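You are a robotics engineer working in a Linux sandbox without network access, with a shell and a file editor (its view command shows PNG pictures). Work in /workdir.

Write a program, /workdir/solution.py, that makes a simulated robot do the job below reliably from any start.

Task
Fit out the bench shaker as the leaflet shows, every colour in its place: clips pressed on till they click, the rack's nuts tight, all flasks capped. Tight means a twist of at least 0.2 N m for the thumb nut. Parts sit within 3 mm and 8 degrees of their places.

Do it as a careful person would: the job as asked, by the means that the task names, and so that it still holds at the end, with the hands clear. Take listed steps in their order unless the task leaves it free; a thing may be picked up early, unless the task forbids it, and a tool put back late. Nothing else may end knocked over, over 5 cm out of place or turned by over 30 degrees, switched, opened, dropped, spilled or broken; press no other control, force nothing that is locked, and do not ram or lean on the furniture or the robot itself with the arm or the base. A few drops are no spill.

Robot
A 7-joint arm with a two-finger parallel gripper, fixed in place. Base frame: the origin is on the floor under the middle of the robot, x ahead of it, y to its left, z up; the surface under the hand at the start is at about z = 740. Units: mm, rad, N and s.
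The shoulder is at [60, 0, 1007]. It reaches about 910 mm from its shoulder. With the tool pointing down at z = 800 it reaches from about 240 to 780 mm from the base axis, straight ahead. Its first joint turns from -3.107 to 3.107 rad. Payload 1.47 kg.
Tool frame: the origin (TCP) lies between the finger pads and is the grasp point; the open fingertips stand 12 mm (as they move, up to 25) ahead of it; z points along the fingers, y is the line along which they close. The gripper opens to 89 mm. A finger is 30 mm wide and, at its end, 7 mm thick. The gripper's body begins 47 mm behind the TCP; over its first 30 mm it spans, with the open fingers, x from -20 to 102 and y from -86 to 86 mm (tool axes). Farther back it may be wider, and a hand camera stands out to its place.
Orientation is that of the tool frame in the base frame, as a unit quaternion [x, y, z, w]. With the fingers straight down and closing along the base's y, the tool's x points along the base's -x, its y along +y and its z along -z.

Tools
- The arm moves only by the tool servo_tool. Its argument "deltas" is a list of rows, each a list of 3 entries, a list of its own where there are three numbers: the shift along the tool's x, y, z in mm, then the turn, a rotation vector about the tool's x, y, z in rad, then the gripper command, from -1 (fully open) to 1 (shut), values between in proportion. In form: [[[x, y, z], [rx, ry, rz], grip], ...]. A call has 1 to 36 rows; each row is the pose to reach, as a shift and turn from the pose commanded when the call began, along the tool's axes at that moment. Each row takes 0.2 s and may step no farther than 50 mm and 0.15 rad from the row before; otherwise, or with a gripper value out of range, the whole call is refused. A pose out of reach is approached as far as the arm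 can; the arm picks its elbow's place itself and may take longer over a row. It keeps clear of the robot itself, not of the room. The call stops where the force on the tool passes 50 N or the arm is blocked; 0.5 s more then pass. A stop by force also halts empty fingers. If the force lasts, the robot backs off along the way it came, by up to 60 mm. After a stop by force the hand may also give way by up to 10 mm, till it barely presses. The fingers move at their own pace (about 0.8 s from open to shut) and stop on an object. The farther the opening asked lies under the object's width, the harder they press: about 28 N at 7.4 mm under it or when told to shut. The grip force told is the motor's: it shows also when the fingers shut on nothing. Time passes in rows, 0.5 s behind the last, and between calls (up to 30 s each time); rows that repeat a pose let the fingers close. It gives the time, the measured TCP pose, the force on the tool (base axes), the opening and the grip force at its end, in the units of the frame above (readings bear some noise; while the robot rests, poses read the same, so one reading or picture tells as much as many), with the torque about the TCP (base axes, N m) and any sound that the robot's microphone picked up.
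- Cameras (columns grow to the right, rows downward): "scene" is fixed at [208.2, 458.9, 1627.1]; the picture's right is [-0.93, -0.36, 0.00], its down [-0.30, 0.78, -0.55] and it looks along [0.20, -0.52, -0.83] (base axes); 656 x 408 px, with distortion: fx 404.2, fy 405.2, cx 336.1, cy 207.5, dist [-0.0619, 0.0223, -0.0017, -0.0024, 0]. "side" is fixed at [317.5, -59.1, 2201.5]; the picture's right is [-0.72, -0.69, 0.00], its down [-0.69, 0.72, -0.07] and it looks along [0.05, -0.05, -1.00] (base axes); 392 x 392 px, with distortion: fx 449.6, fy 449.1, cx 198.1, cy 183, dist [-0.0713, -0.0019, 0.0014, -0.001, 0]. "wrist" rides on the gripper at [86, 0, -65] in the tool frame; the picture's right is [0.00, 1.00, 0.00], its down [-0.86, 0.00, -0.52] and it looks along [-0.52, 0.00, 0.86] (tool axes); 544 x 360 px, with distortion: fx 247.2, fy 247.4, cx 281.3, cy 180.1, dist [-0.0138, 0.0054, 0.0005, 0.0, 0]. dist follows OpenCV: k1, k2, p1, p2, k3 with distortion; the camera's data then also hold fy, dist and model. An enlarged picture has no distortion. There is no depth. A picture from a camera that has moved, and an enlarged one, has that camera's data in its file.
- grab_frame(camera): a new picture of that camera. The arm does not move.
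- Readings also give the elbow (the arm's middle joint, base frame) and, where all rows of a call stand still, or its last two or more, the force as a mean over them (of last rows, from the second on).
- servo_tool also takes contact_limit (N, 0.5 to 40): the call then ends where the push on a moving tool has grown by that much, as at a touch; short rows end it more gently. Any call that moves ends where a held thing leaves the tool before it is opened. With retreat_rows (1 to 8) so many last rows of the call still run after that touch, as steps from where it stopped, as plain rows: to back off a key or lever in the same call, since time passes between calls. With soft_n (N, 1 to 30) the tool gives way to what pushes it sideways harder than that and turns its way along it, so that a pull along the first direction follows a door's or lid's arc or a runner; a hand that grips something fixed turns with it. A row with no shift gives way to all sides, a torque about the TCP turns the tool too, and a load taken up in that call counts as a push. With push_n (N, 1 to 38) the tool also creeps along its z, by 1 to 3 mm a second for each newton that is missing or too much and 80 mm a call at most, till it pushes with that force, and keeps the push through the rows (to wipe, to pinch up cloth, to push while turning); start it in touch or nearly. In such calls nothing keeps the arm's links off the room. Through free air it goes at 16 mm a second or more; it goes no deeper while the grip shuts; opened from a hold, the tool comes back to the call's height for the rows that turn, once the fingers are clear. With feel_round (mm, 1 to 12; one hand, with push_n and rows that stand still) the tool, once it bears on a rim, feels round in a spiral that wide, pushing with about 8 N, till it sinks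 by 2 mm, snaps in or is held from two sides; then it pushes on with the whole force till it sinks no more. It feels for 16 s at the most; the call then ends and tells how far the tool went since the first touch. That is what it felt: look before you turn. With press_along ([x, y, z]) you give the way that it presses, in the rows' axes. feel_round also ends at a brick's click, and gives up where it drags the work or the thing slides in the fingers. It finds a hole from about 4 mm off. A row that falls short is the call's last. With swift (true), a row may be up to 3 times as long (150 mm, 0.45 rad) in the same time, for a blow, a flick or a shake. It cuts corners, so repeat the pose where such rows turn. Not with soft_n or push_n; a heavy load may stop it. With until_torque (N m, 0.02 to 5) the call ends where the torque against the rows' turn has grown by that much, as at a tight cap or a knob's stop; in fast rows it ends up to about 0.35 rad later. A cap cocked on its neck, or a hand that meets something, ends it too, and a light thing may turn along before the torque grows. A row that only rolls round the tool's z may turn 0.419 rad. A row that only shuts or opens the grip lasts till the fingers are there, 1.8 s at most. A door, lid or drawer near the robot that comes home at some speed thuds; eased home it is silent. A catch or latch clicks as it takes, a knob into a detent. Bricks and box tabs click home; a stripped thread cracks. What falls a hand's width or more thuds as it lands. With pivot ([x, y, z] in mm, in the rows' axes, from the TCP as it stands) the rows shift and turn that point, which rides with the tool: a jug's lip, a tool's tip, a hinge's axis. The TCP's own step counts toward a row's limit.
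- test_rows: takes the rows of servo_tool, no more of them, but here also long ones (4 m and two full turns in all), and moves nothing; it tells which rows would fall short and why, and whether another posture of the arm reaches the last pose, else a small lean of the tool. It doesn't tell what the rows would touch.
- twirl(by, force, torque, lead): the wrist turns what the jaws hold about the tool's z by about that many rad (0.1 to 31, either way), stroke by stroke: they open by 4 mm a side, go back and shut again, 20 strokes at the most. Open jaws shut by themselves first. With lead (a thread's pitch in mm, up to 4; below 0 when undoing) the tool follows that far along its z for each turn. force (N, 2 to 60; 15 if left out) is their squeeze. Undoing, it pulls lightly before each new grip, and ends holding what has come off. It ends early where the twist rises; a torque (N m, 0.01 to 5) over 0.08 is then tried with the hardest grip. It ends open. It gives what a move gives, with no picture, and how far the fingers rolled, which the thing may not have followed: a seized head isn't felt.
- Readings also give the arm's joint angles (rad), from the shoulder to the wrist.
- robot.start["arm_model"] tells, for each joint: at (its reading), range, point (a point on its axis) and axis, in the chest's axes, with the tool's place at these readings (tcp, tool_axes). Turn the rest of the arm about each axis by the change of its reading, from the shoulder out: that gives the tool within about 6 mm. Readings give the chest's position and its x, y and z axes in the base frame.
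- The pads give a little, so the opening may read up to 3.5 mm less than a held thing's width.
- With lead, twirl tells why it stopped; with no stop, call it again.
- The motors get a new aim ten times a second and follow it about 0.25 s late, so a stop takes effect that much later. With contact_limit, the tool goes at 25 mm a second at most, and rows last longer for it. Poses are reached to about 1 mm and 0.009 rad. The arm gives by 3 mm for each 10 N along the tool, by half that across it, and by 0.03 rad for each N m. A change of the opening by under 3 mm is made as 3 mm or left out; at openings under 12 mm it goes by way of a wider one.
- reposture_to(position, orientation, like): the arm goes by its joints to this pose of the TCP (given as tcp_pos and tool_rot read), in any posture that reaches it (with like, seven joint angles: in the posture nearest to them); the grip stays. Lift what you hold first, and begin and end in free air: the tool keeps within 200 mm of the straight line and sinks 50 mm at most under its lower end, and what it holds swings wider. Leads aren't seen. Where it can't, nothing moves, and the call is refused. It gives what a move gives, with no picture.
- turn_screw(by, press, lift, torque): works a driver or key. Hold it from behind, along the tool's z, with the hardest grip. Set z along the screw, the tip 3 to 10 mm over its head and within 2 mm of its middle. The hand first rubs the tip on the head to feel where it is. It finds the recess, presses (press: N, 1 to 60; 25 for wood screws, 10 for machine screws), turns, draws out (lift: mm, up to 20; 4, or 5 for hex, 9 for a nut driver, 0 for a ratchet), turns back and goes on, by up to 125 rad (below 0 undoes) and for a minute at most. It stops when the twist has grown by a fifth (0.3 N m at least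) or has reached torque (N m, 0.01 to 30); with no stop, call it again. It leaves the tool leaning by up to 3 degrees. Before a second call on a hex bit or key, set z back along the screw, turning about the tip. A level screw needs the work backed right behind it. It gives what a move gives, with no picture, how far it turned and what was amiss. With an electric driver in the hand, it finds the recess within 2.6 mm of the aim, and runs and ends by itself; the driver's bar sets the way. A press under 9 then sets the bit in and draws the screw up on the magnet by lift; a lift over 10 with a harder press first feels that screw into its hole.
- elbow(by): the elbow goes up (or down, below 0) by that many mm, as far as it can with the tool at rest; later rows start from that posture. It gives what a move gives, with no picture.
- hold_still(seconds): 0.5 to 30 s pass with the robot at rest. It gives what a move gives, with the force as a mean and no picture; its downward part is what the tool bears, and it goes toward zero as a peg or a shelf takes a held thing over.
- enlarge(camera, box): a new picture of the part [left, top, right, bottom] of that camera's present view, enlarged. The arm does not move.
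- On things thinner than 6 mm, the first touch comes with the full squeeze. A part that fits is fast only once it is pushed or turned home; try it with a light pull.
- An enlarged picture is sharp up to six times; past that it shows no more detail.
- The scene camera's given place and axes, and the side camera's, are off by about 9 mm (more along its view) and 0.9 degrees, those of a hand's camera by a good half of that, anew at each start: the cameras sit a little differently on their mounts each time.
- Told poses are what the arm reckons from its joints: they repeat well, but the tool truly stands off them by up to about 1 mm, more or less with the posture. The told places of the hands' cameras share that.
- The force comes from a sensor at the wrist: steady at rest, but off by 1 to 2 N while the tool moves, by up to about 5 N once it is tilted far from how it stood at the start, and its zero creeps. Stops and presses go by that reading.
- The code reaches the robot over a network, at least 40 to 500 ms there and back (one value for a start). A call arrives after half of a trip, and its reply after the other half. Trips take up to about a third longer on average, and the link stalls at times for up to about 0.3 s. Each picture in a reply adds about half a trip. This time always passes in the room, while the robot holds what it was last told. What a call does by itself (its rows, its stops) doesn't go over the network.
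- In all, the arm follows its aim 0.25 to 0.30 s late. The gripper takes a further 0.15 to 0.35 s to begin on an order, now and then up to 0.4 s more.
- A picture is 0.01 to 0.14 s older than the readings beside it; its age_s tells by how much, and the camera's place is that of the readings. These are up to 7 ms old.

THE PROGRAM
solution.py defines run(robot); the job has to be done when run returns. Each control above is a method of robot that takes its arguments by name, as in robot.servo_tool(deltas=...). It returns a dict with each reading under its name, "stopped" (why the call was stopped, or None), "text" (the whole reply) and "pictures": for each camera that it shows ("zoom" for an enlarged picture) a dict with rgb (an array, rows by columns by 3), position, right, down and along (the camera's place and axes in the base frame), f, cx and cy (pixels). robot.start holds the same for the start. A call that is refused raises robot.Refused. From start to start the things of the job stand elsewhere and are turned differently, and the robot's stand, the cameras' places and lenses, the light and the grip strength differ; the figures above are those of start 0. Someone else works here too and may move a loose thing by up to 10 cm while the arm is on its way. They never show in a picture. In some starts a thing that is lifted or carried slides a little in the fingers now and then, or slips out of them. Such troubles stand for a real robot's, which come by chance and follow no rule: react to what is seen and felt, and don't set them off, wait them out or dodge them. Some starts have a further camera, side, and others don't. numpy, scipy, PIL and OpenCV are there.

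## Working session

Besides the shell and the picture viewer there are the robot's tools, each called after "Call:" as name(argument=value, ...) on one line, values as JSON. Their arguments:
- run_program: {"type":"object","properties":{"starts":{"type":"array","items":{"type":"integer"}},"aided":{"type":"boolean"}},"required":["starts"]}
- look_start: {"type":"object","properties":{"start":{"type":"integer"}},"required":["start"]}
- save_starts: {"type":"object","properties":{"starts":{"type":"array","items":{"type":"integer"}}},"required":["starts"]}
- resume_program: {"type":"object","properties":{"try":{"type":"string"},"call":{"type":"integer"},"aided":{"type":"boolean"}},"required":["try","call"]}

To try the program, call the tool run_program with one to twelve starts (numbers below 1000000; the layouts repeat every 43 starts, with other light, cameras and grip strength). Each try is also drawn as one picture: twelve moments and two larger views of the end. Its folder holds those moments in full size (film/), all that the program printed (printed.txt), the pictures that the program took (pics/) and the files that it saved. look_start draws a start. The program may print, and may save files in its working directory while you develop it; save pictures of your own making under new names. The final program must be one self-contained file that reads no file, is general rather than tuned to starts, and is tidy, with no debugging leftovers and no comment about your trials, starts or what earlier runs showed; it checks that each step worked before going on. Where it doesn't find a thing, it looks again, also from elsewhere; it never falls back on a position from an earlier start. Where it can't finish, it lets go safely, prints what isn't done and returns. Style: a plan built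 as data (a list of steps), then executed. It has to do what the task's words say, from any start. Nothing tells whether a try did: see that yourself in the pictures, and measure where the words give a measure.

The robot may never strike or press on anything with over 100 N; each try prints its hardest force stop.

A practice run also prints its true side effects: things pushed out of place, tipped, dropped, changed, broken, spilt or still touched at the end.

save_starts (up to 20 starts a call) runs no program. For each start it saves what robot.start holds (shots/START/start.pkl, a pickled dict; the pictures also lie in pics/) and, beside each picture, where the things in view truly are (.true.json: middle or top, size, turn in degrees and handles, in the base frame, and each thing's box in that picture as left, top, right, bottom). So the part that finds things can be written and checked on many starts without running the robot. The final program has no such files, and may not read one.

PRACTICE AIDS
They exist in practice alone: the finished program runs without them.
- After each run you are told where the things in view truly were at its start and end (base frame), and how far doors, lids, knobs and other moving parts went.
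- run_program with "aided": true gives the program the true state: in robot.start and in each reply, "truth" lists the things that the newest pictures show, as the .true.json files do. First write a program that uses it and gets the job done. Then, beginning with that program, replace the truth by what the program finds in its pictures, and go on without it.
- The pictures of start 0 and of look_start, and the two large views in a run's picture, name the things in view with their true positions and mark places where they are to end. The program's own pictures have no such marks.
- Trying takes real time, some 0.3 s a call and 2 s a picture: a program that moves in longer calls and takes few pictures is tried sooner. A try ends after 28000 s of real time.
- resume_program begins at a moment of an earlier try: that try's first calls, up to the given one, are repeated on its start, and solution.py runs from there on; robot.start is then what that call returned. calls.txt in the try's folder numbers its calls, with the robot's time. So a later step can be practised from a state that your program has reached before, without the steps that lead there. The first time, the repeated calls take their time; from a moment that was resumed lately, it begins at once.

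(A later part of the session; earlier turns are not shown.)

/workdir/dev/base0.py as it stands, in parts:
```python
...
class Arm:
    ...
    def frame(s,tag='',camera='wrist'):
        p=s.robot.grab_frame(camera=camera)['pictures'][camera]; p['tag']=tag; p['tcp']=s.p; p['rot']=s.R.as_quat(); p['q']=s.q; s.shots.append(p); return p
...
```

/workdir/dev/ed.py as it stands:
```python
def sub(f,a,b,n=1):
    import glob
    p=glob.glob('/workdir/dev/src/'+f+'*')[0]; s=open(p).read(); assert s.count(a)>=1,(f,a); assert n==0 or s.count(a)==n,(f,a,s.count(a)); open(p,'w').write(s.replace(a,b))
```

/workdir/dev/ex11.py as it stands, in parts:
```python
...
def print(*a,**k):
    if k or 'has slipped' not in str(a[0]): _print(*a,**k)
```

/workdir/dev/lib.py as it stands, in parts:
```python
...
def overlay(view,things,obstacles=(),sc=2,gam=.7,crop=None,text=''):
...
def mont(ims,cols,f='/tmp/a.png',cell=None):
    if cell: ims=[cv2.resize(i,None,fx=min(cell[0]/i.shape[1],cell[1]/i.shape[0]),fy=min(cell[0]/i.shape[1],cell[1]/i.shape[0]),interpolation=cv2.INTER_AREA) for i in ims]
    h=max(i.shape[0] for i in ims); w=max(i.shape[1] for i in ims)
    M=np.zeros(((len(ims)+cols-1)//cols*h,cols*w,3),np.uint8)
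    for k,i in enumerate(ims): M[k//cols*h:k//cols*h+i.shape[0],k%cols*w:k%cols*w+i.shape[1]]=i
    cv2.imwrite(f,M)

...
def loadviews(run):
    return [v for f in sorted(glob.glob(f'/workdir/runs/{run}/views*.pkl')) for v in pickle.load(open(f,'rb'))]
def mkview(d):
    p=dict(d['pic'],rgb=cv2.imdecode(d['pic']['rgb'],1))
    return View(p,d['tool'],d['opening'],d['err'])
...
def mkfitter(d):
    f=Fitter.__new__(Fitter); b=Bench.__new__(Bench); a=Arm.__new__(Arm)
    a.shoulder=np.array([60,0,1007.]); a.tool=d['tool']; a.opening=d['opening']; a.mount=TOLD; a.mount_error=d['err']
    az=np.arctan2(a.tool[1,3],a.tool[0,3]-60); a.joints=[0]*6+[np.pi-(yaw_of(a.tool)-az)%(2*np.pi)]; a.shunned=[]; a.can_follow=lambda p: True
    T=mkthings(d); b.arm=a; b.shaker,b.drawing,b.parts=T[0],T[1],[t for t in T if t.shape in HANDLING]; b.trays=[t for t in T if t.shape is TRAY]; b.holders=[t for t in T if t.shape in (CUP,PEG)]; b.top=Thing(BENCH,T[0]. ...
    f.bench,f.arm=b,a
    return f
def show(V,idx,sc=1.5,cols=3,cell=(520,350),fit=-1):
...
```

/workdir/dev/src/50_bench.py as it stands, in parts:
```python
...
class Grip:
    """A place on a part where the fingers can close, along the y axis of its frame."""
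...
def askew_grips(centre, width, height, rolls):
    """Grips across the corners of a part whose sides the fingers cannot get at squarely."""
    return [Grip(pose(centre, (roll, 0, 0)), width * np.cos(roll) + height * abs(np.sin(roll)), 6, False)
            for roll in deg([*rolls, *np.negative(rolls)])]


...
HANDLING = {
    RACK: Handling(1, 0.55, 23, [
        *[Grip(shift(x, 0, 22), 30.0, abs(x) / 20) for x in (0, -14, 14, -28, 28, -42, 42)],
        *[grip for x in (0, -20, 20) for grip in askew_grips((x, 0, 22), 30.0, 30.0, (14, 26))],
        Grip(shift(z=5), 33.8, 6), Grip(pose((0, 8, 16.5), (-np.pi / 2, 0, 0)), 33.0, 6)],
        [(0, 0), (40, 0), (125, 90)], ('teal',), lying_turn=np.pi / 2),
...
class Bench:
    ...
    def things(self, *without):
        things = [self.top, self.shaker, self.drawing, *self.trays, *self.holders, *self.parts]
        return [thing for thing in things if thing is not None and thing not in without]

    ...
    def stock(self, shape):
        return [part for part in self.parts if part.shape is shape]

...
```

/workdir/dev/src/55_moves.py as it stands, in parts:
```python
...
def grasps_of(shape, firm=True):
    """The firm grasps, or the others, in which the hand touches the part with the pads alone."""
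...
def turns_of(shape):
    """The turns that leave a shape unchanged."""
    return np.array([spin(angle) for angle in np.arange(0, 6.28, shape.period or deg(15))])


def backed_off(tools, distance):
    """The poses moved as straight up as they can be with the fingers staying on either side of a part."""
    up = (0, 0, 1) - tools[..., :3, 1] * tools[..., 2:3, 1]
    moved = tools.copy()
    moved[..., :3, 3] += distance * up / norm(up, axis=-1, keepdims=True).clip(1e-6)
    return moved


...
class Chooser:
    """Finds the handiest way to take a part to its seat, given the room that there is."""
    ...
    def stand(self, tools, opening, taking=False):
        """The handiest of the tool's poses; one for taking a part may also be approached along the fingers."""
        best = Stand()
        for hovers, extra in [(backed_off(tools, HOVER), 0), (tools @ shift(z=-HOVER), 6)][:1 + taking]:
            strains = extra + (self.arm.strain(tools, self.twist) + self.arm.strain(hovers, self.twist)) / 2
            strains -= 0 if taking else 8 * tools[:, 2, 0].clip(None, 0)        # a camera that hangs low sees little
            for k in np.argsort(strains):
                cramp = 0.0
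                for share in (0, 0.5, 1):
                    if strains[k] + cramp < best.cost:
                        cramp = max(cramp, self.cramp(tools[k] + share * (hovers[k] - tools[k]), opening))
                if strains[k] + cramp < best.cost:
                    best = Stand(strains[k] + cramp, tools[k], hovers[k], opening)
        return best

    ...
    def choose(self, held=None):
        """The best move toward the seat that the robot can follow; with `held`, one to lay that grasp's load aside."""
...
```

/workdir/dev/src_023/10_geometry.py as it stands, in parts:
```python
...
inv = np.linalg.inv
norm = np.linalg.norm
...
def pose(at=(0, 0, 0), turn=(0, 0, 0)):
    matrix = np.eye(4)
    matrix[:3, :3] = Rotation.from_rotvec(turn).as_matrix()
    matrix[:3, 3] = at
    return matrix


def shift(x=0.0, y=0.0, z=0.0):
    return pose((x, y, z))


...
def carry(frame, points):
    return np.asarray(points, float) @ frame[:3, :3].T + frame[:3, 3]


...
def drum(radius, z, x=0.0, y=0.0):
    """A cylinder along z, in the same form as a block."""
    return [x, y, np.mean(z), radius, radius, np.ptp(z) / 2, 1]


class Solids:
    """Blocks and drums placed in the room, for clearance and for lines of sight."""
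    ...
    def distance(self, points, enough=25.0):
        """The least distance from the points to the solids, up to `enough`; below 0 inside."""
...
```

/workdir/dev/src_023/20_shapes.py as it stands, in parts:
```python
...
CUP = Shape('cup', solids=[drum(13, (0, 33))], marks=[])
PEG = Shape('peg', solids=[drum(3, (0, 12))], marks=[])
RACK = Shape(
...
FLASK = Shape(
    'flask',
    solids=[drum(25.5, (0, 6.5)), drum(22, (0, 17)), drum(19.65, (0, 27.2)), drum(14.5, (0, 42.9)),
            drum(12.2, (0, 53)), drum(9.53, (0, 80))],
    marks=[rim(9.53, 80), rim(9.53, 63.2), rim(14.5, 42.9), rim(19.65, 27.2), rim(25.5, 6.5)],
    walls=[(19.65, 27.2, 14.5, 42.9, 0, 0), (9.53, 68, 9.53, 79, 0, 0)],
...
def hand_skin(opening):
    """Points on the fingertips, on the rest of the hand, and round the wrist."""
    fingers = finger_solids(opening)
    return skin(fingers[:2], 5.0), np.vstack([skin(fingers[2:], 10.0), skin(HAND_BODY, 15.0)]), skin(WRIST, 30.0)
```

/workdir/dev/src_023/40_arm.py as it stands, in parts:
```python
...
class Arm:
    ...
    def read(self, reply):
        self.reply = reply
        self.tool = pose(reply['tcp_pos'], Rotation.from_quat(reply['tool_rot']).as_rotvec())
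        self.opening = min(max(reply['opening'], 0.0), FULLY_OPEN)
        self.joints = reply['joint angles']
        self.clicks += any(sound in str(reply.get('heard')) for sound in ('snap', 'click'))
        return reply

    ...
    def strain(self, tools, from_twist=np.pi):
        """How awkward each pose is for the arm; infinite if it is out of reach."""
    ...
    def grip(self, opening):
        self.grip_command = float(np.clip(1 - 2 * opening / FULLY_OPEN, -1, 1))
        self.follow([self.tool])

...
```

```bash
cd /workdir && awk '/===== mount the green flask/{f=1} f' runs/023_start124/log.txt | cut -c1-260 | head -50; cat dev/lib.py
```

```text
[2277 #800 v202] ===== mount the green flask
[2277 #800 v202] move green flask cost 1.8 lean 5.0 gcost 0.0 firm jaw 13 from [170.  -0.   5.  -0.] to [169.  -0.   5.  -0.] place [-42. -39.   8.] tilt 0.0
[2284 #805 v203] sight 0.83 0.83 [0.   0.   0.01]
[2284 #805 v203] hover green flask q 0.83 off [-0.21  0.17  0.77] 
[2289 #808 v204] sight 0.74 0.74 [0. 0. 0.]
[2289 #808 v204] low green flask q 0.74 off [0.13 0.11 0.38] tool off [-0.38  0.58  0.53]
[2291 #809 v204] grip 21.6 27.6 [-0.2, -1.0, -0.4]
[2297 #810 v204]     servo_tool {'contact_limit': 5} stopped in row 23: the held thing left the tool; the command  [658.4, 310.3, 900.7] F [0.0, -0.9, -0.3] op 0.0 []
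[2298 #811 v204] TROUBLE the green flask has slipped
[2299 #812 v204] LOST green flask [659.49 310.53 819.41]
[2330 #826 v208] fallen [('green flask', 0.59, [732.0, 238.0, 762.0], 100), ('green flask', 0.59, [732.0, 238.0, 762.0], 100), ('flask', 0.0, [700.0, 327.0, 780.0], 128), ('flask', 0.0, [717.0, 256.0, 784.0], 9)]
[2384 #838 v212] fallen [('green flask', 0.61, [732.0, 239.0, 763.0], 101), ('green flask', 0.59, [732.0, 239.0, 763.0], 101), ('green flask', 0.59, [732.0, 238.0, 763.0], 100), ('green flask', 0.12, [743.0, 250.0, 760.0], 102)]
[2384 #838 v212] found green flask 0.61 [732.17 238.83 762.78] tilt 101 
[2415 #847 v215] survey q 0.68
[2415 #847 v215] ===== mount the green flask
[2415 #847 v215] move green flask cost 58.1 lean 110.0 gcost 4.0 firm jaw 13 from [119.   0.   9.   0.] to [81. -0.  8. -0.] place [   0.62 -347.08  -43.79] tilt 102.0
[2428 #853 v216] sight 0.61 0.63 [-0.17  0.22  0.13]
[2428 #853 v216] hover green flask q 0.61 off [-0.87 -0.13  0.2 ] 
[2433 #856 v217] sight 0.6 0.6 [-0.01  0.01  0.01]
[2433 #856 v217] low green flask q 0.6 off [-0.2   0.85  0.16] tool off [0.79 1.05 0.37]
[2434 #857 v217] grip 21.6 28.0 [0.1, -0.6, 0.1]
[2442 #860 v218] load green flask q [0.71, 0.7, 0.7, 0.7, 0.7, 0.73, 0.72, 0.23, 0.35] 0 [-0.2  0.2  0.2] [-0.  -1.3  0. ]
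[2442 #860 v218] off [13.65  0.06 -3.06]
[2447 #862 v218]     servo_tool {'contact_limit': 8.0} stopped in row 11: the force on the tool changed by as much   [746.9, 111.0, 777.5] F [-0.3, -0.8, 0.6] op 21.6 []
[2448 #863 v218] down [-0.1   0.75  2.9 ] [-0.1, -0.4, 0.7] [0.19, 0.0, 0.02]
[2476 #877 v222] fallen [('green flask', 0.61, [746.0, 146.0, 763.0], 101), ('green flask', 0.6, [746.0, 146.0, 763.0], 101), ('green flask', 0.3, [744.0, 147.0, 765.0], 103), ('green flask', 0.14, [742.0, 129.0, 761.0], 107)]
[2476 #877 v222] found green flask 0.61 [745.93 145.51 763.02] tilt 101 
[2476 #877 v222] move green flask cost 31.4 lean 60.0 gcost 7.0 firm jaw 13 from [ 80.  -0. -41.   0.] to [169.  -0.  60.  -0.] place [-42. -39.   8.] tilt 0.0
[2504 #883 v223] sight 0.68 0.68 [ 0.04 -0.02 -0.02]
[2504 #883 v223] hover green flask q 0.68 off [-0.68 -0.14  1.49] 
[2508 #885 v223]     servo_tool {'contact_limit': 5} stopped in row 11: the force on the tool changed by as much   [746.6, 107.4, 798.1] F [-0.1, -0.6, 3.7] op 34.8 []
[2509 #886 v223]     servo_tool {'contact_limit': 5} stopped in row 3: the force on the tool changed by as much a  [746.9, 107.5, 797.6] F [-0.2, -0.2, 4.7] op 34.8 []
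[2509 #887 v224] sight 0.67 0.67 [-0.   -0.    0.02]
[2509 #887 v224] low green flask q 0.67 off [-0.2  -0.16  1.12] tool off [-13.03  -1.3  -14.54]
[2536 #901 v228] fallen [('green flask', 0.6, [746.0, 145.0, 763.0], 101), ('green flask', 0.6, [746.0, 145.0, 763.0], 101), ('green flask', 0.14, [743.0, 154.0, 763.0], 109), ('green flask', 0.14, [760.0, 154.0, 755.0], 104)]
[2536 #901 v228] found green flask 0.6 [745.97 145.45 763.01] tilt 101 
[2536 #901 v228] TROUBLE the fingers have not got round the green flask
[2569 #910 v231] survey q 0.69
[2569 #910 v231] ===== mount the green flask
[2569 #910 v231] move green flask cost 37.1 lean -55.0 gcost 7.0 firm jaw 13 from [260.   0.  46.   0.] to [ 96.   0. -55.  -0.] place [-42. -39.   8.] tilt 0.0
[2580 #916 v232] sight 0.57 0.56 [ 0.03  0.06 -0.01]
[2580 #916 v232] hover green flask q 0.57 off [-0.51  0.03  0.14] 
[2585 #919 v233] sight 0.5 0.48 [ 0.23 -0.16  0.  ]
[2585 #919 v233] low green flask q 0.5 off [-0.65  0.09 -0.16] tool off [ 0.03 -0.48 -0.16]
[2587 #920 v233] grip 21.6 27.6 [-0.6, -0.6, 1.5]
[2602 #923 v233] DROP green flask 62 93 [ -36.21 -200.51   35.47]
[2604 #924 v233]     servo_tool {}  thud [589.9, 260.8, 920.5] F [-0.4, -0.8, 0.2] op 29.5 []
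[2606 #926 v233] TROUBLE the green flask has slipped
[2607 #927 v233] LOST green flask [616.22 262.68 849.  ]
[2637 #941 v237] fallen [('green flask', 0.6, [624.0, 305.0, 763.0], 108), ('green flask', 0.6, [624.0, 305.0, 763.0], 108), ('yellow flask', 0.0, [614.0, 288.0, 778.0], 154), ('yellow flask', 0.0, [616.0, 289.0, 767.0], 119)]
import os; os.environ["OPENBLAS_NUM_THREADS"]="1"
import glob,pickle,sys,numpy as np,cv2,time
np.set_printoptions(suppress=True,linewidth=200,precision=3)
exec(''.join(open(f).read() for f in sorted(glob.glob('/workdir/dev/src/*.py'))),globals())
TOLD=pose((86.4,-.58,-64.4)); TOLD[:3,:3]=np.array([[0,1,0],[-.8564,0,-.5163],[-.5163,0,.8564]]).T
def oldview(p,err=np.eye(4),opening=88.8):
    p=dict(p)
    if p.get('dist') is not None:
        K=np.array([[p['f'],0,p['cx']],[0,p['fy'],p['cy']],[0,0,1]]); K2=K.copy(); K2[1,1]=p['f']
        m=cv2.initUndistortRectifyMap(K,np.array(p['dist']),None,K2,p['rgb'].shape[1::-1],cv2.CV_32FC1)
        p['rgb']=cv2.remap(p['rgb'],*m,cv2.INTER_CUBIC,None,cv2.BORDER_REPLICATE)
    v=View(p,np.eye(4),p.get('opening',opening),np.eye(4)); v.tool=v.camera@inv(TOLD); v.hand=(v.tool,v.hand[1]); v.camera=v.camera@err; v.tag=p.get('tag','')
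    return v
def overlay(view,things,obstacles=(),sc=2,gam=.7,crop=None,text=''):
    im=(255*(view.rgb[:,:,::-1].clip(0,255)/255)**gam).astype(np.uint8)
    im=cv2.resize(im,None,fx=sc,fy=sc,interpolation=cv2.INTER_CUBIC)
    allp=[]
    for t in things:
        e=visible_edges(t,view,[o for o in obstacles if o[0] is not t.pose])
        if not len(e): continue
        px=(view.project(carry(t.pose,e))+.5)*sc-.5; allp.append(px.reshape(-1,2))
        for q in px[:,2]: cv2.circle(im,tuple((q*16).round().astype(int).tolist()),14,(0,0,255) if t.shape.name not in('cap','flask') else (255,0,255),-1,cv2.LINE_AA,4)
    if crop and allp:
        a=np.concatenate(allp); lo=(a.min(0)-crop).clip(0).astype(int); hi=(a.max(0)+crop).astype(int); im=im[lo[1]:hi[1],lo[0]:hi[0]]
    if view.camera[2,1]>0: im=im[::-1,::-1]
    im=im.copy(); cv2.putText(im,text,(3,14),0,.5,(0,255,255),1)
    return im
def mont(ims,cols,f='/tmp/a.png',cell=None):
    if cell: ims=[cv2.resize(i,None,fx=min(cell[0]/i.shape[1],cell[1]/i.shape[0]),fy=min(cell[0]/i.shape[1],cell[1]/i.shape[0]),interpolation=cv2.INTER_AREA) for i in ims]
    h=max(i.shape[0] for i in ims); w=max(i.shape[1] for i in ims)
    M=np.zeros(((len(ims)+cols-1)//cols*h,cols*w,3),np.uint8)
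    for k,i in enumerate(ims): M[k//cols*h:k//cols*h+i.shape[0],k%cols*w:k%cols*w+i.shape[1]]=i
    cv2.imwrite(f,M)

SHAPES={s.name:s for s in (SHAKER,RACK,NUT,CLIP,TUBE,FLASK,CAP,DRAWING,TRAY,CUP,PEG)}
def note(*a): print(*a)
def truth_off(p): return ''
def truth_of(p): return ''
def loadviews(run):
    return [v for f in sorted(glob.glob(f'/workdir/runs/{run}/views*.pkl')) for v in pickle.load(open(f,'rb'))]
def mkview(d):
    p=dict(d['pic'],rgb=cv2.imdecode(d['pic']['rgb'],1))
    return View(p,d['tool'],d['opening'],d['err'])
def mkthings(d):
    T=[Thing(SHAPES[n],p,'teal' if n=='rack' else c) for n,c,p,_,_ in d['things']]
    for t,x in zip(T,d['things']):
        if x[4]: T[0].riders.append(t)
    return T
def mkfitter(d):
    f=Fitter.__new__(Fitter); b=Bench.__new__(Bench); a=Arm.__new__(Arm)
    a.shoulder=np.array([60,0,1007.]); a.tool=d['tool']; a.opening=d['opening']; a.mount=TOLD; a.mount_error=d['err']
    az=np.arctan2(a.tool[1,3],a.tool[0,3]-60); a.joints=[0]*6+[np.pi-(yaw_of(a.tool)-az)%(2*np.pi)]; a.shunned=[]; a.can_follow=lambda p: True
    T=mkthings(d); b.arm=a; b.shaker,b.drawing,b.parts=T[0],T[1],[t for t in T if t.shape in HANDLING]; b.trays=[t for t in T if t.shape is TRAY]; b.holders=[t for t in T if t.shape in (CUP,PEG)]; b.top=Thing(BENCH,T[0].pose@shift(z=-BENCH_DEPTH)); b.vain_hunts=[]; b.dark_grey=d.get('grey',np.array([75.,73,70])); b.seats=[(s.shape,s.seat) for s in make_plan(TUBE_COLOURS,FLASK_COLOURS) if s.action=='mount']; b.hold=d['hold']; b.load=next((t for t,x in zip(T,d['things']) if x[3]),None)
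    f.bench,f.arm=b,a
    return f
def show(V,idx,sc=1.5,cols=3,cell=(520,350),fit=-1):
    ims=[]
    for i in idx:
        d=V[i]; v=mkview(d); T=mkthings(d); th=[]; tx=f"{i} {d['by']}"
        if d['fits'] and fit is not None:
            n,c,p,q,r=d['fits'][fit]; t=Thing(SHAPES[n],p,c); t.riders=[Thing(SHAPES[a],b) for a,b in r]; th=[t]; tx+=f' q{q:.2f}'
            obs=[o.body for o in T if not any(o.shape is x.shape and norm(o.at-x.at)<12 for x in [t,*t.riders])]
        ims.append(overlay(v,th,obs if th else [],sc=sc,text=tx))
    mont(ims,cols,cell=cell)
```

```bash
cd /workdir && ls runs/023_start123/ runs/023_start123/film | head -40; cat > /tmp/q.py <<'EOF'
exec(open('/workdir/dev/lib.py').read())
V=loadviews('023_start123')
show(V,[241,243,244,245,250,252,253,254,259,261,263,272],sc=1,cols=4,cell=(480,320),fit=None)
for i in (244,245,253,254,263,272):
    d=V[i]; f=mkfitter(d); b=f.bench
    print(i,(inv(b.shaker.pose)@d['tool'])[:3].round(2).tolist(),np.round(d['joints'],2))
    for t in b.things():
        s=Solids([t.body]); c=[round(s.distance(carry(d['tool'],p)),1) for p in hand_skin(round(d['opening']))]
        if min(c)<22: print('   ',t,c)
EOF
python3 /tmp/q.py
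```

```text
runs/023_start123/:
calls.txt
film
film.png
log.txt
pics
printed.txt
solution.py
views00.pkl
views01.pkl
views02.pkl
views03.pkl
views04.pkl

runs/023_start123/film:
00_0s.png
01_53s.png
02_106s.png
03_216s.png
04_578s.png
05_918s.png
06_1332s.png
07_1661s.png
08_2041s.png
09_2662s.png
10_3281s.png
11_4028s.png
244 [[-0.0, -1.0, -0.01, -11.2], [-0.71, -0.0, 0.7, -178.6], [-0.7, 0.01, -0.71, 18.36]] [-0.7   0.93 -0.1   1.13  0.6   1.69  0.68]
    shaker [np.float64(5.0), np.float64(17.1), np.float64(25.0)]
    blue flask [np.float64(9.2), np.float64(18.6), np.float64(25.0)]
    clip [np.float64(6.6), np.float64(15.1), np.float64(25.0)]
245 [[-0.0, -1.0, -0.01, -10.2], [-0.71, -0.0, 0.7, -179.09], [-0.7, 0.01, -0.71, 11.51]] [-0.7   0.94 -0.1   1.14  0.6   1.68  0.67]
    shaker [np.float64(1.7), np.float64(12.4), np.float64(25.0)]
    blue flask [np.float64(10.3), np.float64(18.1), np.float64(25.0)]
    clip [np.float64(6.4), np.float64(15.6), np.float64(25.0)]
253 [[0.0, 1.0, -0.02, -9.38], [0.64, 0.02, 0.77, -179.7], [0.77, -0.02, -0.64, 16.93]] [-0.82  1.03  0.09  1.    0.52  1.77 -2.39]
    shaker [np.float64(4.7), np.float64(16.7), np.float64(25.0)]
    blue flask [np.float64(10.3), np.float64(20.4), np.float64(25.0)]
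    clip [np.float64(7.5), np.float64(16.8), np.float64(25.0)]
254 [[0.0, 1.0, -0.01, -11.09], [0.64, 0.0, 0.76, -181.9], [0.76, -0.01, -0.64, 6.85]] [-0.83  1.03  0.09  1.03  0.52  1.73 -2.41]
    shaker [np.float64(0.7), np.float64(12.7), np.float64(25.0)]
    blue flask [np.float64(13.2), np.float64(21.2), np.float64(25.0)]
    clip [np.float64(8.7), np.float64(18.1), np.float64(25.0)]
263 [[-0.01, -1.0, -0.01, -9.28], [-0.94, 0.0, 0.33, -177.23], [-0.33, 0.01, -0.94, -30.92]] [-0.31  0.74 -0.39  1.57  0.57  1.17  0.64]
    bench [np.float64(14.8), np.float64(25.0), np.float64(25.0)]
    shaker [np.float64(15.2), np.float64(13.0), np.float64(25.0)]
    tray [np.float64(1.8), np.float64(12.4), np.float64(25.0)]
    green cap [np.float64(4.9), np.float64(8.7), np.float64(25.0)]
272 [[0.25, 0.87, 0.43, -20.48], [0.42, -0.5, 0.76, -187.14], [0.87, -0.01, -0.49, -33.87]] [-0.61  0.93 -0.4   1.5   1.22  1.61 -2.53]
    bench [np.float64(14.7), np.float64(20.5), np.float64(25.0)]
    shaker [np.float64(9.1), np.float64(14.8), np.float64(25.0)]
    tray [np.float64(1.3), np.float64(8.1), np.float64(25.0)]
    green cap [np.float64(4.9), np.float64(9.3), np.float64(25.0)]
```

View /tmp/a.png

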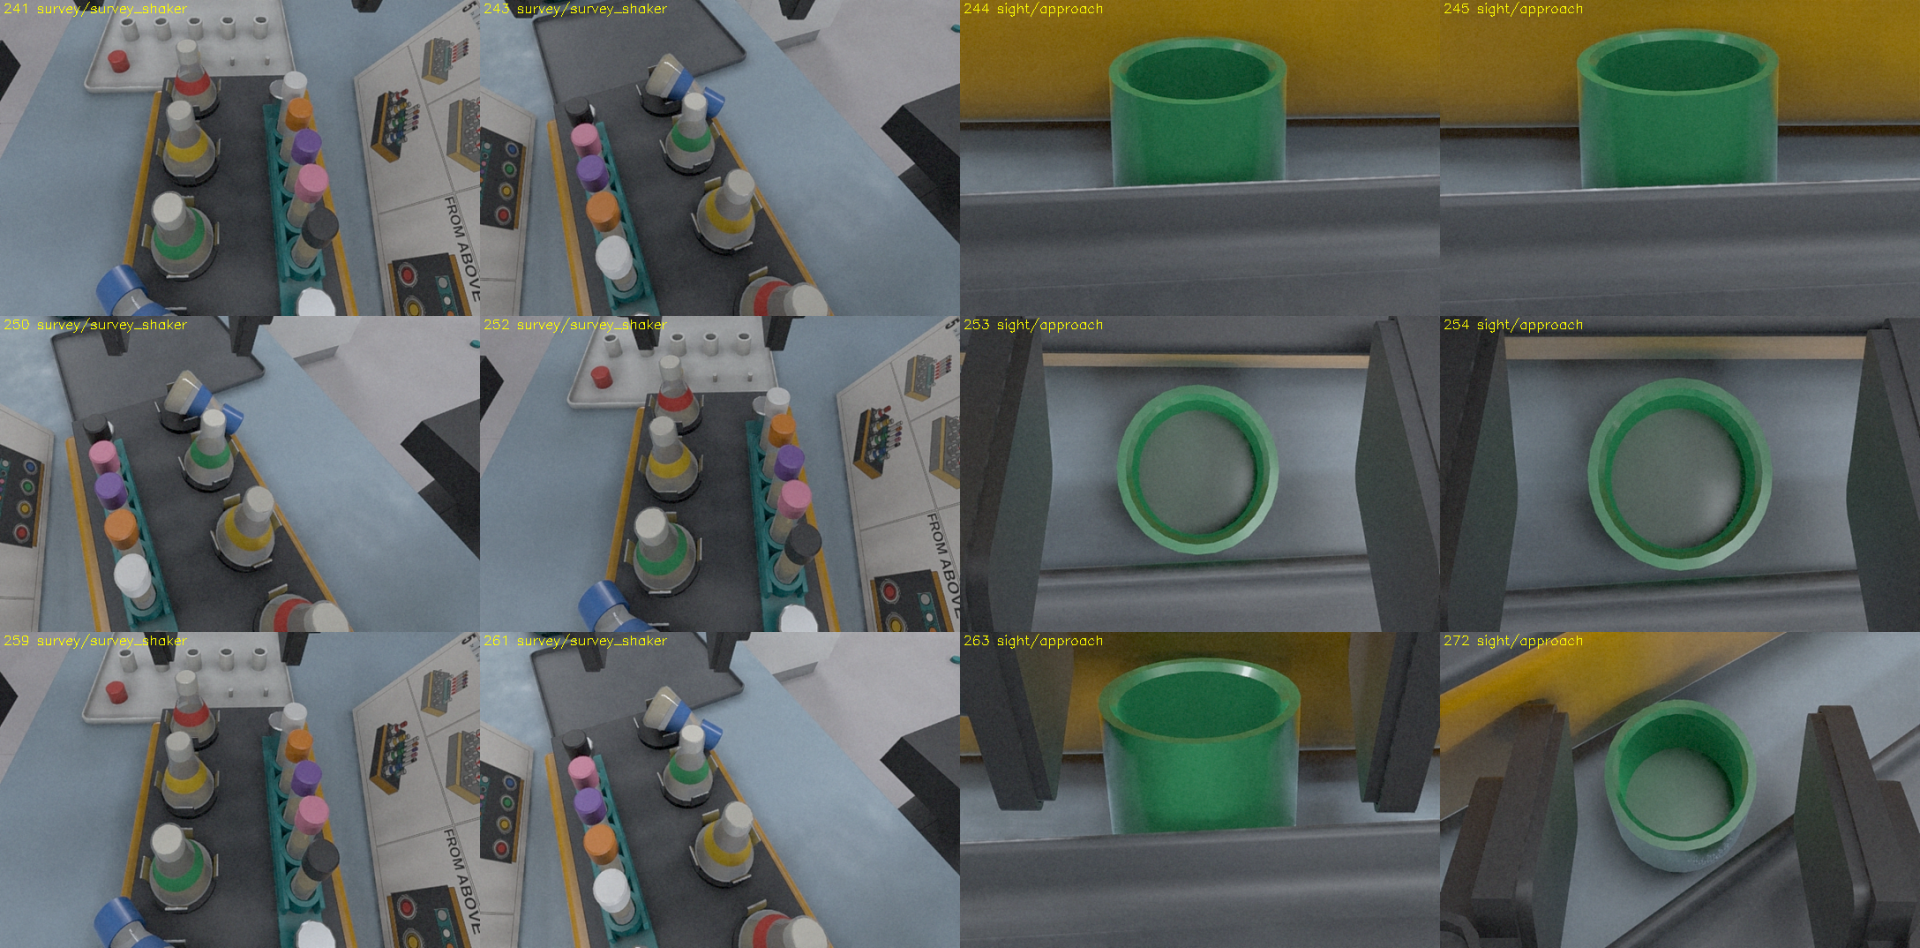

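```bash
cd /workdir && cat > /tmp/q.py <<'EOF'
exec(open('/workdir/dev/lib.py').read())
import re
for run in ('023_start122','023_start123','023_start124'):
  V=loadviews(run)
  for l in open(f'/workdir/runs/{run}/log.txt'):
    m=re.match(r'\[\d+ #\d+ v(\d+)\] low (.*) q .*tool off \[(.*)\]',l)
    if m and norm(np.array(m[3].split(),float))>3.5:
      i=int(m[1]); d=V[i]; f=mkfitter(d); b=f.bench
      print(run,l.strip()); print('  ',(inv(b.shaker.pose)@d['tool'])[:3].round(2).tolist(),np.round(d['joints'],2))
      for t in b.things():
        s=Solids([t.body]); c=[float(round(s.distance(carry(d['tool'],p)),1)) for p in hand_skin(round(d['opening']))]
        if min(c)<22: print('   ',t,c)
show(V,[223,224,226,227,238,239,240,241],sc=1,cols=4,cell=(480,320),fit=None)
EOF
python3 /tmp/q.py
```

```text
023_start123 [1567 #506 v128] low purple tube q 0.76 off [-0.14  0.16  0.14] tool off [ 0.34 -1.2  -4.22]
   [[0.81, -0.59, 0.05, 13.28], [-0.59, -0.81, -0.03, 269.32], [0.06, -0.01, -1.0, -36.07]] [-0.12  0.55  0.47  1.96 -0.45  0.69  1.28]
    bench [11.7, 23.6, 25.0]
    tray [8.1, 20.0, 25.0]
    cup [15.2, 14.1, 25.0]
    cup [24.8, 18.0, 25.0]
    peg [4.7, 8.5, 25.0]
    white tube [20.3, 9.6, 25.0]
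    purple tube [4.9, 9.0, 25.0]
023_start123 [1654 #539 v137] low purple tube q 0.63 off [ 0.32 -0.34  0.12] tool off [-0.95  0.63 -6.32]
   [[-0.81, 0.59, -0.03, 15.01], [0.59, 0.81, 0.03, 267.58], [0.04, 0.01, -1.0, -35.86]] [-0.57  0.85  1.02  1.86 -0.85  0.96 -1.67]
    bench [12.2, 24.1, 25.0]
    tray [8.5, 20.4, 25.0]
    cup [16.5, 16.5, 25.0]
    cup [25.0, 18.5, 25.0]
    peg [4.0, 8.3, 25.0]
    white tube [21.6, 5.4, 25.0]
    purple tube [5.2, 10.7, 25.0]
023_start123 [2736 #967 v245] low green cap q 0.46 off [0.06 0.6  0.12] tool off [-33.72  -0.56 -35.48]
   [[-0.0, -1.0, -0.01, -10.2], [-0.71, -0.0, 0.7, -179.09], [-0.7, 0.01, -0.71, 11.51]] [-0.7   0.94 -0.1   1.14  0.6   1.68  0.67]
    shaker [1.7, 12.4, 25.0]
    blue flask [10.3, 18.1, 25.0]
    clip [6.4, 15.6, 25.0]
023_start123 [2817 #1000 v254] low green cap q 0.69 off [ 0.14 -0.09  0.07] tool off [ 32.99  -0.63 -30.45]
   [[0.0, 1.0, -0.01, -11.09], [0.64, 0.0, 0.76, -181.9], [0.76, -0.01, -0.64, 6.85]] [-0.83  1.03  0.09  1.03  0.52  1.73 -2.41]
    shaker [0.7, 12.7, 25.0]
    blue flask [13.2, 21.2, 25.0]
    clip [8.7, 18.1, 25.0]
023_start123 [2899 #1033 v263] low green cap q 0.47 off [-0.02  0.95 -0.01] tool off [ 0.34 -1.29 -7.88]
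   [[-0.01, -1.0, -0.01, -9.28], [-0.94, 0.0, 0.33, -177.23], [-0.33, 0.01, -0.94, -30.92]] [-0.31  0.74 -0.39  1.57  0.57  1.17  0.64]
    bench [14.8, 25.0, 25.0]
    shaker [15.2, 13.0, 25.0]
    tray [1.8, 12.4, 25.0]
    green cap [4.9, 8.7, 25.0]
023_start123 [2983 #1066 v272] low green cap q 0.65 off [ 0.6  -0.13  0.34] tool off [-1.13  0.93 -8.16]
   [[0.25, 0.87, 0.43, -20.48], [0.42, -0.5, 0.76, -187.14], [0.87, -0.01, -0.49, -33.87]] [-0.61  0.93 -0.4   1.5   1.22  1.61 -2.53]
    bench [14.7, 20.5, 25.0]
    shaker [9.1, 14.8, 25.0]
    tray [1.3, 8.1, 25.0]
    green cap [4.9, 9.3, 25.0]
023_start124 [2164 #755 v190] low yellow flask q 0.29 off [ 0. -0.  0.] tool off [ -6.85  -0.97 -10.01]
   [[-0.52, -0.73, 0.45, -34.94], [-0.56, 0.69, 0.46, -384.42], [-0.64, -0.01, -0.77, -22.44]] [ 0.04  1.07 -0.09  1.02  0.84  1.22  1.16]
    tray [19.1, 25.0, 25.0]
    yellow flask [7.2, 12.8, 25.0]
023_start124 [2509 #887 v224] low green flask q 0.67 off [-0.2  -0.16  1.12] tool off [-13.03  -1.3  -14.54]
   [[-0.55, -0.71, 0.45, -51.25], [-0.54, 0.71, 0.45, -401.87], [-0.64, 0.0, -0.77, -15.21]] [ 0.1   1.07 -0.3   1.02  1.    1.31  1.13]
    green flask [10.9, 18.6, 25.0]
```

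View /tmp/a.png

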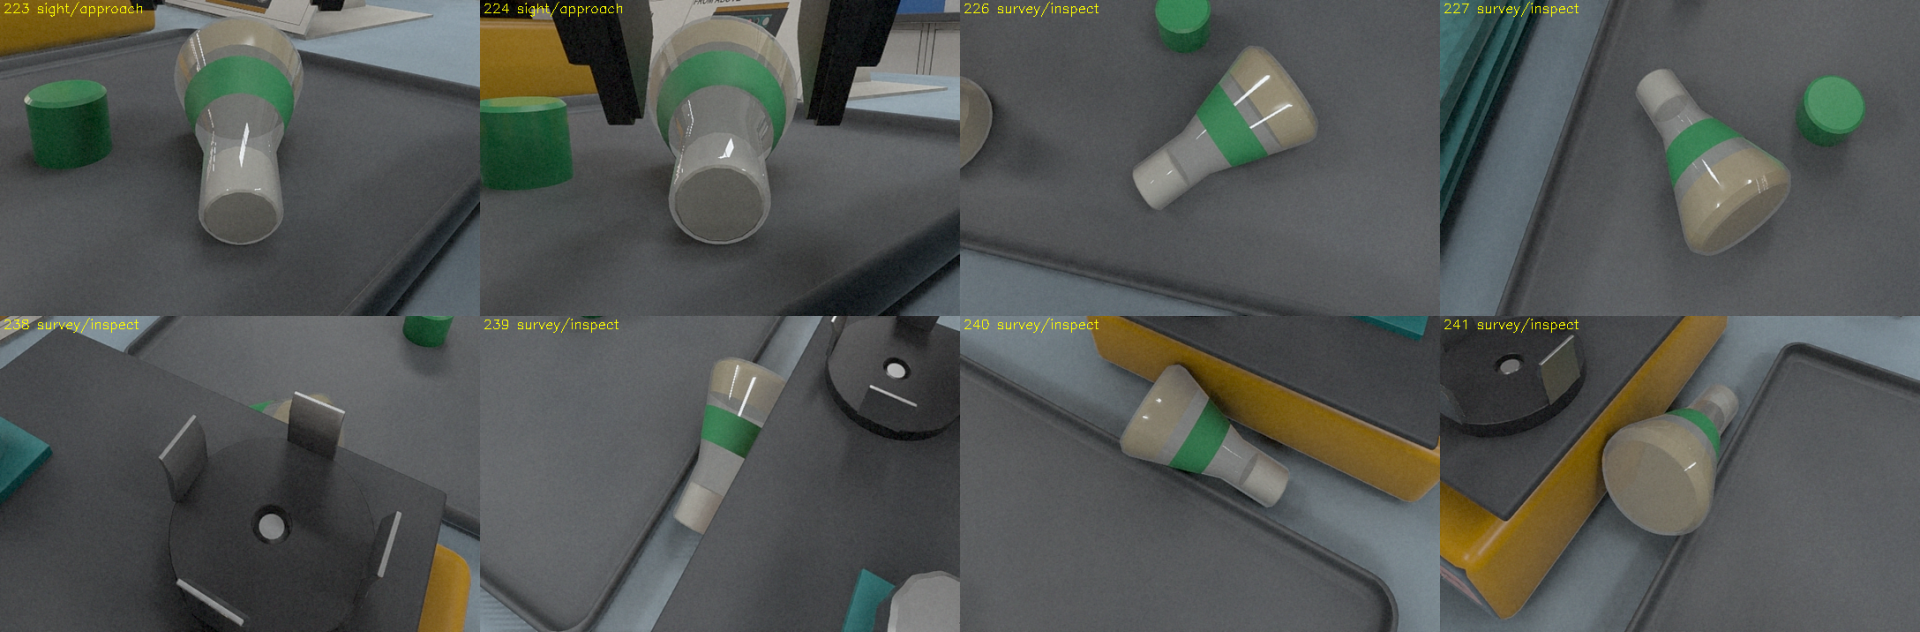

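```bash
cd /workdir && cat > /tmp/q.py <<'EOF'
exec(open('/workdir/dev/lib.py').read())
V=loadviews('023_start123')
ims=[overlay(mkview(V[i]),[],sc=1,text=str(i)) for i in (128,130,137)]
import glob
fs=sorted(glob.glob('/workdir/runs/023_start124/film/*.png')); print(fs)
ims+=[cv2.imread(fs[k]) for k in (0,8,11)]
mont(ims,3,cell=(640,430))
EOF
python3 /tmp/q.py; grep -n "#50[3-6] \|#53[6-9] " runs/023_start123/log.txt | cut -c1-220;  grep -n "#75[2-6] " runs/023_start124/log.txt | cut -c1-220
```

```text
['/workdir/runs/023_start124/film/00_0s.png', '/workdir/runs/023_start124/film/01_53s.png', '/workdir/runs/023_start124/film/02_115s.png', '/workdir/runs/023_start124/film/03_194s.png', '/workdir/runs/023_start124/film/04_481s.png', '/workdir/runs/023_start124/film/05_815s.png', '/workdir/runs/023_start124/film/06_1261s.png', '/workdir/runs/023_start124/film/07_1584s.png', '/workdir/runs/023_start124/film/08_1976s.png', '/workdir/runs/023_start124/film/09_2433s.png', '/workdir/runs/023_start124/film/10_3031s.png', '/workdir/runs/023_start124/film/11_3723s.png']
262:[1566 #504 v127]     servo_tool {'contact_limit': 5} stopped in row 14: the force on the tool changed by as much   [575.6, 168.1, 777.7] F [-0.4, -0.7, 0.6] op 28.5 []
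263:[1567 #505 v127]     servo_tool {'contact_limit': 5} stopped in row 3: the force on the tool changed by as much a  [575.8, 168.3, 777.8] F [-0.1, -0.8, 0.1] op 28.5 []
264:[1567 #506 v128] sight 0.76 0.76 [0. 0. 0.]
265:[1567 #506 v128] low purple tube q 0.76 off [-0.14  0.16  0.14] tool off [ 0.34 -1.2  -4.22]
274:[1653 #537 v136]     servo_tool {'contact_limit': 5} stopped in row 14: the force on the tool changed by as much   [577.3, 165.6, 777.6] F [-0.1, -0.7, 1.1] op 28.5 []
275:[1654 #538 v136]     servo_tool {'contact_limit': 5} stopped in row 3: the force on the tool changed by as much a  [577.3, 166.0, 777.6] F [-0.5, -0.3, 0.8] op 28.5 []
276:[1654 #539 v137] sight 0.63 0.63 [-0.  0.  0.]
277:[1654 #539 v137] low purple tube q 0.63 off [ 0.32 -0.34  0.12] tool off [-0.95  0.63 -6.32]
373:[2163 #753 v189]     servo_tool {'contact_limit': 5} stopped in row 12: the force on the tool changed by as much   [746.4, 132.4, 792.3] F [-0.8, -0.6, 2.2] op 34.3 []
374:[2164 #754 v189]     servo_tool {'contact_limit': 5} stopped in row 3: the force on the tool changed by as much a  [747.2, 132.5, 792.3] F [-0.8, -0.3, 2.8] op 34.3 []
375:[2164 #755 v190] sight 0.29 0.32 [0.14 1.17 0.91]
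376:[2164 #755 v190] low yellow flask q 0.29 off [ 0. -0.  0.] tool off [ -6.85  -0.97 -10.01]
```

View /tmp/a.png

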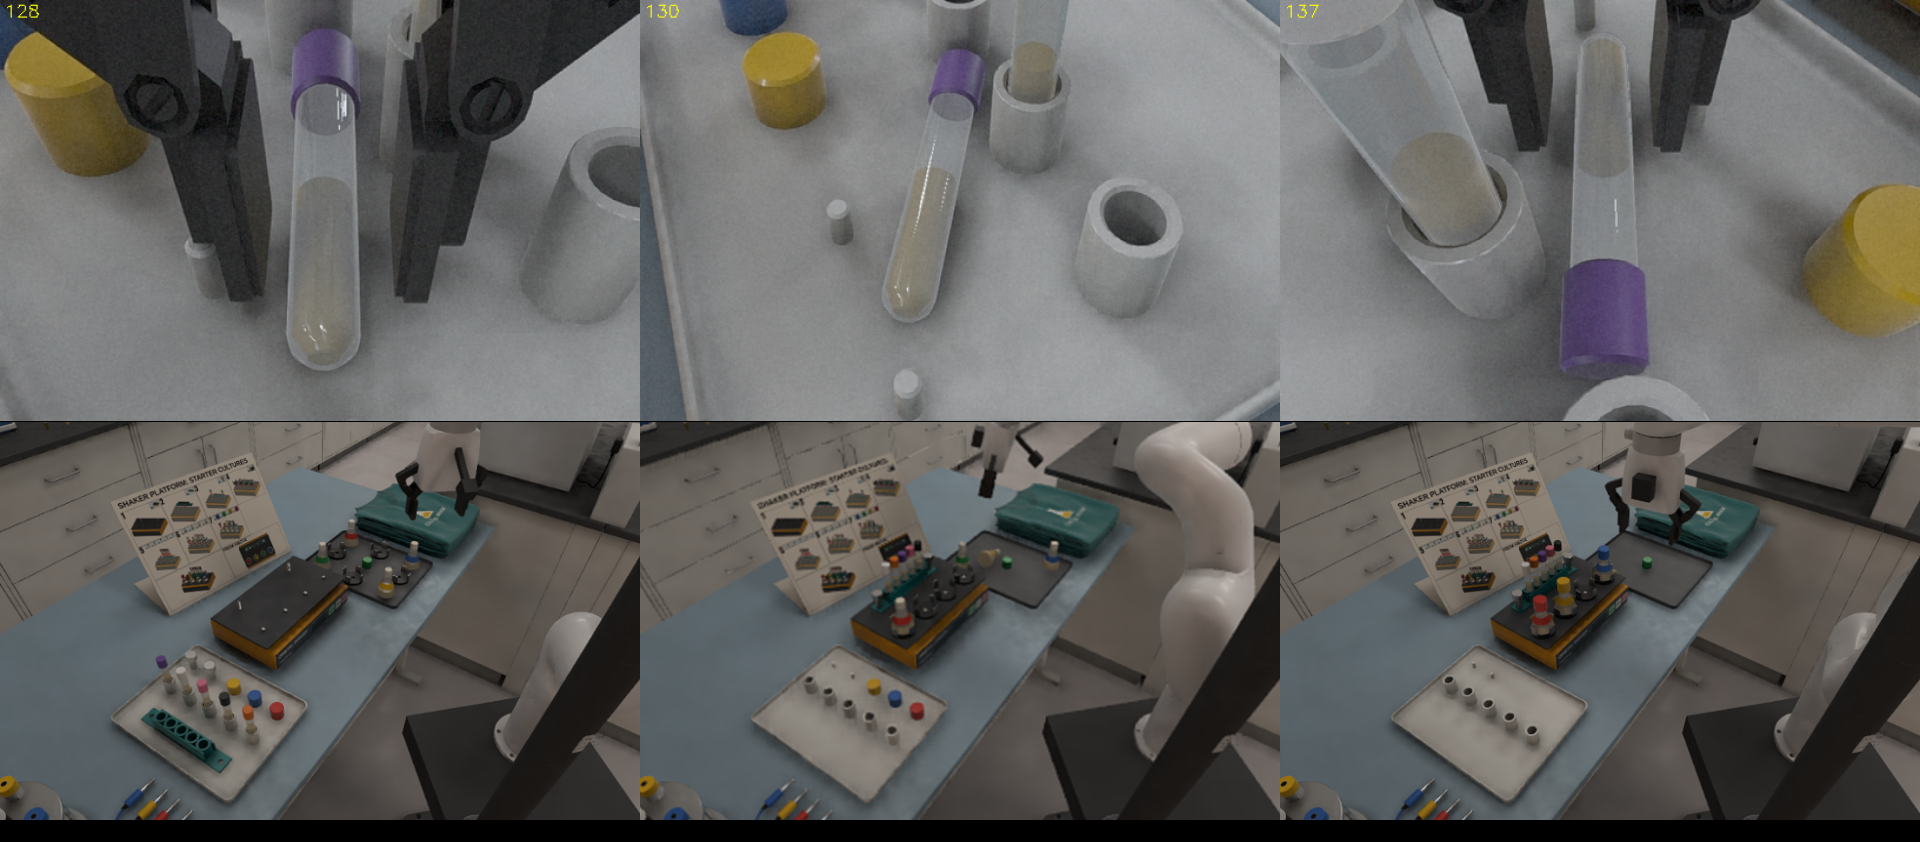

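```bash
cd /workdir && python3 - <<'EOF'
exec(open('dev/ed.py').read())
sub('20',"drum(3, (0, 12))","drum(3.2, (0, 20))")
sub('55',"for share in (0, 0.5, 1):","for share in (0, 0.5, 1, 0.25, 0.75):")
EOF
cat dev/t9.py; cat > /tmp/q.py <<'EOF'
exec(open('/workdir/dev/lib.py').read())
V=loadviews('023_start124')
d=V[244]
base=list(HANDLING[FLASK].grips)
opts={'neck58':[Grip(shift(z=57),22.0,6,False)],'base':[Grip(shift(z=6),51.0,6,False)],'cone':[Grip(shift(z=45),28.0,6,False)],
 'length':[Grip(pose((0,0,40),(np.pi/2,0,0)),80.0,6,False)],'askew':askew_grips((0,0,66),22,20,(15,30))}
for k,g in opts.items():
    HANDLING[FLASK].grips=base+g; grasps_of.cache_clear()
    f=mkfitter(d); b=f.bench; p=next(x for x in b.stock(FLASK) if x.colour=='green')
    print(k,(inv(b.shaker.pose)@p.pose)[:3,2:].T.round(2).tolist(),len(grasps_of(FLASK,False))); t=time.time()
    try: Chooser(b,p,b.shaker.pose@shift(-42,-39,8)).choose()
    except Trouble as e: print(e)
    print(time.time()-t)
print([(inv(b.shaker.pose)@t.pose)[:3,3] for t in b.trays])
EOF
python3 /tmp/q.py
```

```text
exec(open('/workdir/dev/lib.py').read())
import re
def note(*a): print('    ',re.sub(r' +',' ',re.sub(r'(\d)\.\d*',r'\1',' '.join(map(str,a[2:])))))
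cases=pickle.load(open('/tmp/cases.pkl','rb'))
for k,(run,i,name,mid,tilt,d) in enumerate(cases):
    if len(sys.argv)>1 and str(k) not in sys.argv[1:]: continue
    f=mkfitter(d); b=f.bench; b.load=None
    part=min((p for p in b.parts if str(p).endswith(name)),key=lambda p:norm(p.middle-mid))
    steps=[s for s in make_plan(('white','orange','purple','pink','black'),FLASK_COLOURS) if s.action=='mount' and s.shape is part.shape and s.colour==part.colour and not any(o is not part and o.shape is s.shape and norm((o.at-f.seat_of(s)[:3,3])[:2])<5 for o in b.parts)]
    print(k,run,i,name,'tilt',tilt,carry(inv(b.shaker.pose),part.middle).round(),end=''); t=time.time()
    try: Chooser(b,part,f.seat_of(steps[0])).choose()
    except Trouble as e: print('  ',e)
    if time.time()-t>8: print('     t',round(time.time()-t))
neck58 [[0.95, 0.02, -0.31], [-39.77, -175.04, -38.24]] 0
the hand finds no way to move the green flask
1.1355154514312744
base [[0.95, 0.02, -0.31], [-39.77, -175.04, -38.24]] 141
the hand finds no way to move the green flask
1.7820498943328857
cone [[0.95, 0.02, -0.31], [-39.77, -175.04, -38.24]] 69
the hand finds no way to move the green flask
1.5060205459594727
length [[0.95, 0.02, -0.31], [-39.77, -175.04, -38.24]] 168
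the hand finds no way to move the green flask
2.166217565536499
askew [[0.95, 0.02, -0.31], [-39.77, -175.04, -38.24]] 62
the hand finds no way to move the green flask
1.4752013683319092
[array([ -57.354, -315.135,  -70.007]), array([-61.358, 314.877, -70.007])]
```

```bash
cd /workdir && cat > /tmp/q.py <<'EOF'
exec(open('/workdir/dev/lib.py').read())
V=loadviews('023_start124')
d=V[244]
base=list(HANDLING[FLASK].grips)
opts={'neck':[Grip(shift(z=z),w,6,False) for z,w in ((70,22),(64,22),(58,24),(52,25))],'base':[Grip(shift(z=6),51.0,6,False)],'cone':[Grip(shift(z=45),28.0,6,False)],
 'length':[Grip(pose((0,y,40),(np.pi/2,0,0)),80.0,6,False) for y in (0,5)]}
for k,g in opts.items():
    HANDLING[FLASK].grips=base+g; grasps_of.cache_clear()
    f=mkfitter(d); b=f.bench; p=next(x for x in b.stock(FLASK) if x.colour=='green')
    c=Chooser(b,p,b.shaker.pose@shift(-42,-39,8)); R=[]
    for gr in grasps_of(FLASK,False):
        tools=p.pose@turns_of(FLASK)@gr.tool; st=f.arm.strain(tools)
        for t,s in zip(tools,st):
            if t[2,2]<-.3:
                cl=list(c.clearances(t,gr.grip.width+6.5))
                if min(cl)>-1.5:
                    c2=min(min(c.clearances(backed_off(t,h),gr.grip.width+6.5)) for h in (14,28,41,55))
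                    R.append((round(min(min(cl),c2),1),np.round(cl,1).tolist(),round(c2,1),round(s,1),gr.grip.frame[:3,3].tolist(),gr.cost,(inv(b.shaker.pose)@t)[:3,2].round(2).tolist()))
    R.sort(key=lambda r:-r[0]); print(k,len(R)); [print('  ',*r) for r in R[:4]]
EOF
python3 /tmp/q.py
```

```text
neck 2
   -1.7 [-0.1, 0.1, 25.0] -1.7 0.4 [0.0, 0.0, 52.0] 13 [-0.05, 0.0, -1.0]
   -1.7 [-0.1, 0.1, 25.0] -1.7 inf [0.0, 0.0, 52.0] 13 [-0.05, 0.0, -1.0]
base 28
   -1.2 [-0.5, -0.3, 25.0] -1.2 4.8 [0.0, 0.0, 6.0] 10 [0.24, 0.44, -0.87]
   -1.2 [-0.5, -0.3, 25.0] -1.2 inf [0.0, 0.0, 6.0] 10 [0.24, 0.44, -0.87]
   -1.3 [0.6, -0.8, 25.0] -1.3 inf [0.0, 0.0, 6.0] 8 [-0.27, 0.5, -0.82]
   -1.3 [0.6, -0.8, 25.0] -1.3 inf [0.0, 0.0, 6.0] 8 [-0.27, 0.5, -0.82]
cone 6
   -1.6 [1.2, 0.7, 25.0] -1.6 0.4 [0.0, 0.0, 45.0] 10 [-0.05, 0.0, -1.0]
   -1.6 [2.1, -0.1, 25.0] -1.6 0.4 [0.0, 0.0, 45.0] 13 [-0.05, 0.0, -1.0]
   -1.6 [1.2, 0.7, 25.0] -1.6 inf [0.0, 0.0, 45.0] 10 [-0.05, 0.0, -1.0]
   -1.6 [2.1, -0.1, 25.0] -1.6 inf [0.0, 0.0, 45.0] 13 [-0.05, 0.0, -1.0]
length 251
   2.6 [3.1, 3.1, 25.0] 2.6 inf [0.0, 5.0, 40.0] 13 [-0.23, 0.7, -0.67]
   2.0 [2.0, 2.0, 25.0] 3.7 inf [0.0, 5.0, 40.0] 13 [-0.23, 0.7, -0.67]
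   1.8 [3.8, 1.8, 25.0] 2.6 inf [0.0, 5.0, 40.0] 10 [-0.23, 0.7, -0.67]
   1.6 [2.7, 1.6, 25.0] 2.9 inf [0.0, 5.0, 40.0] 10 [-0.23, 0.7, -0.67]
```

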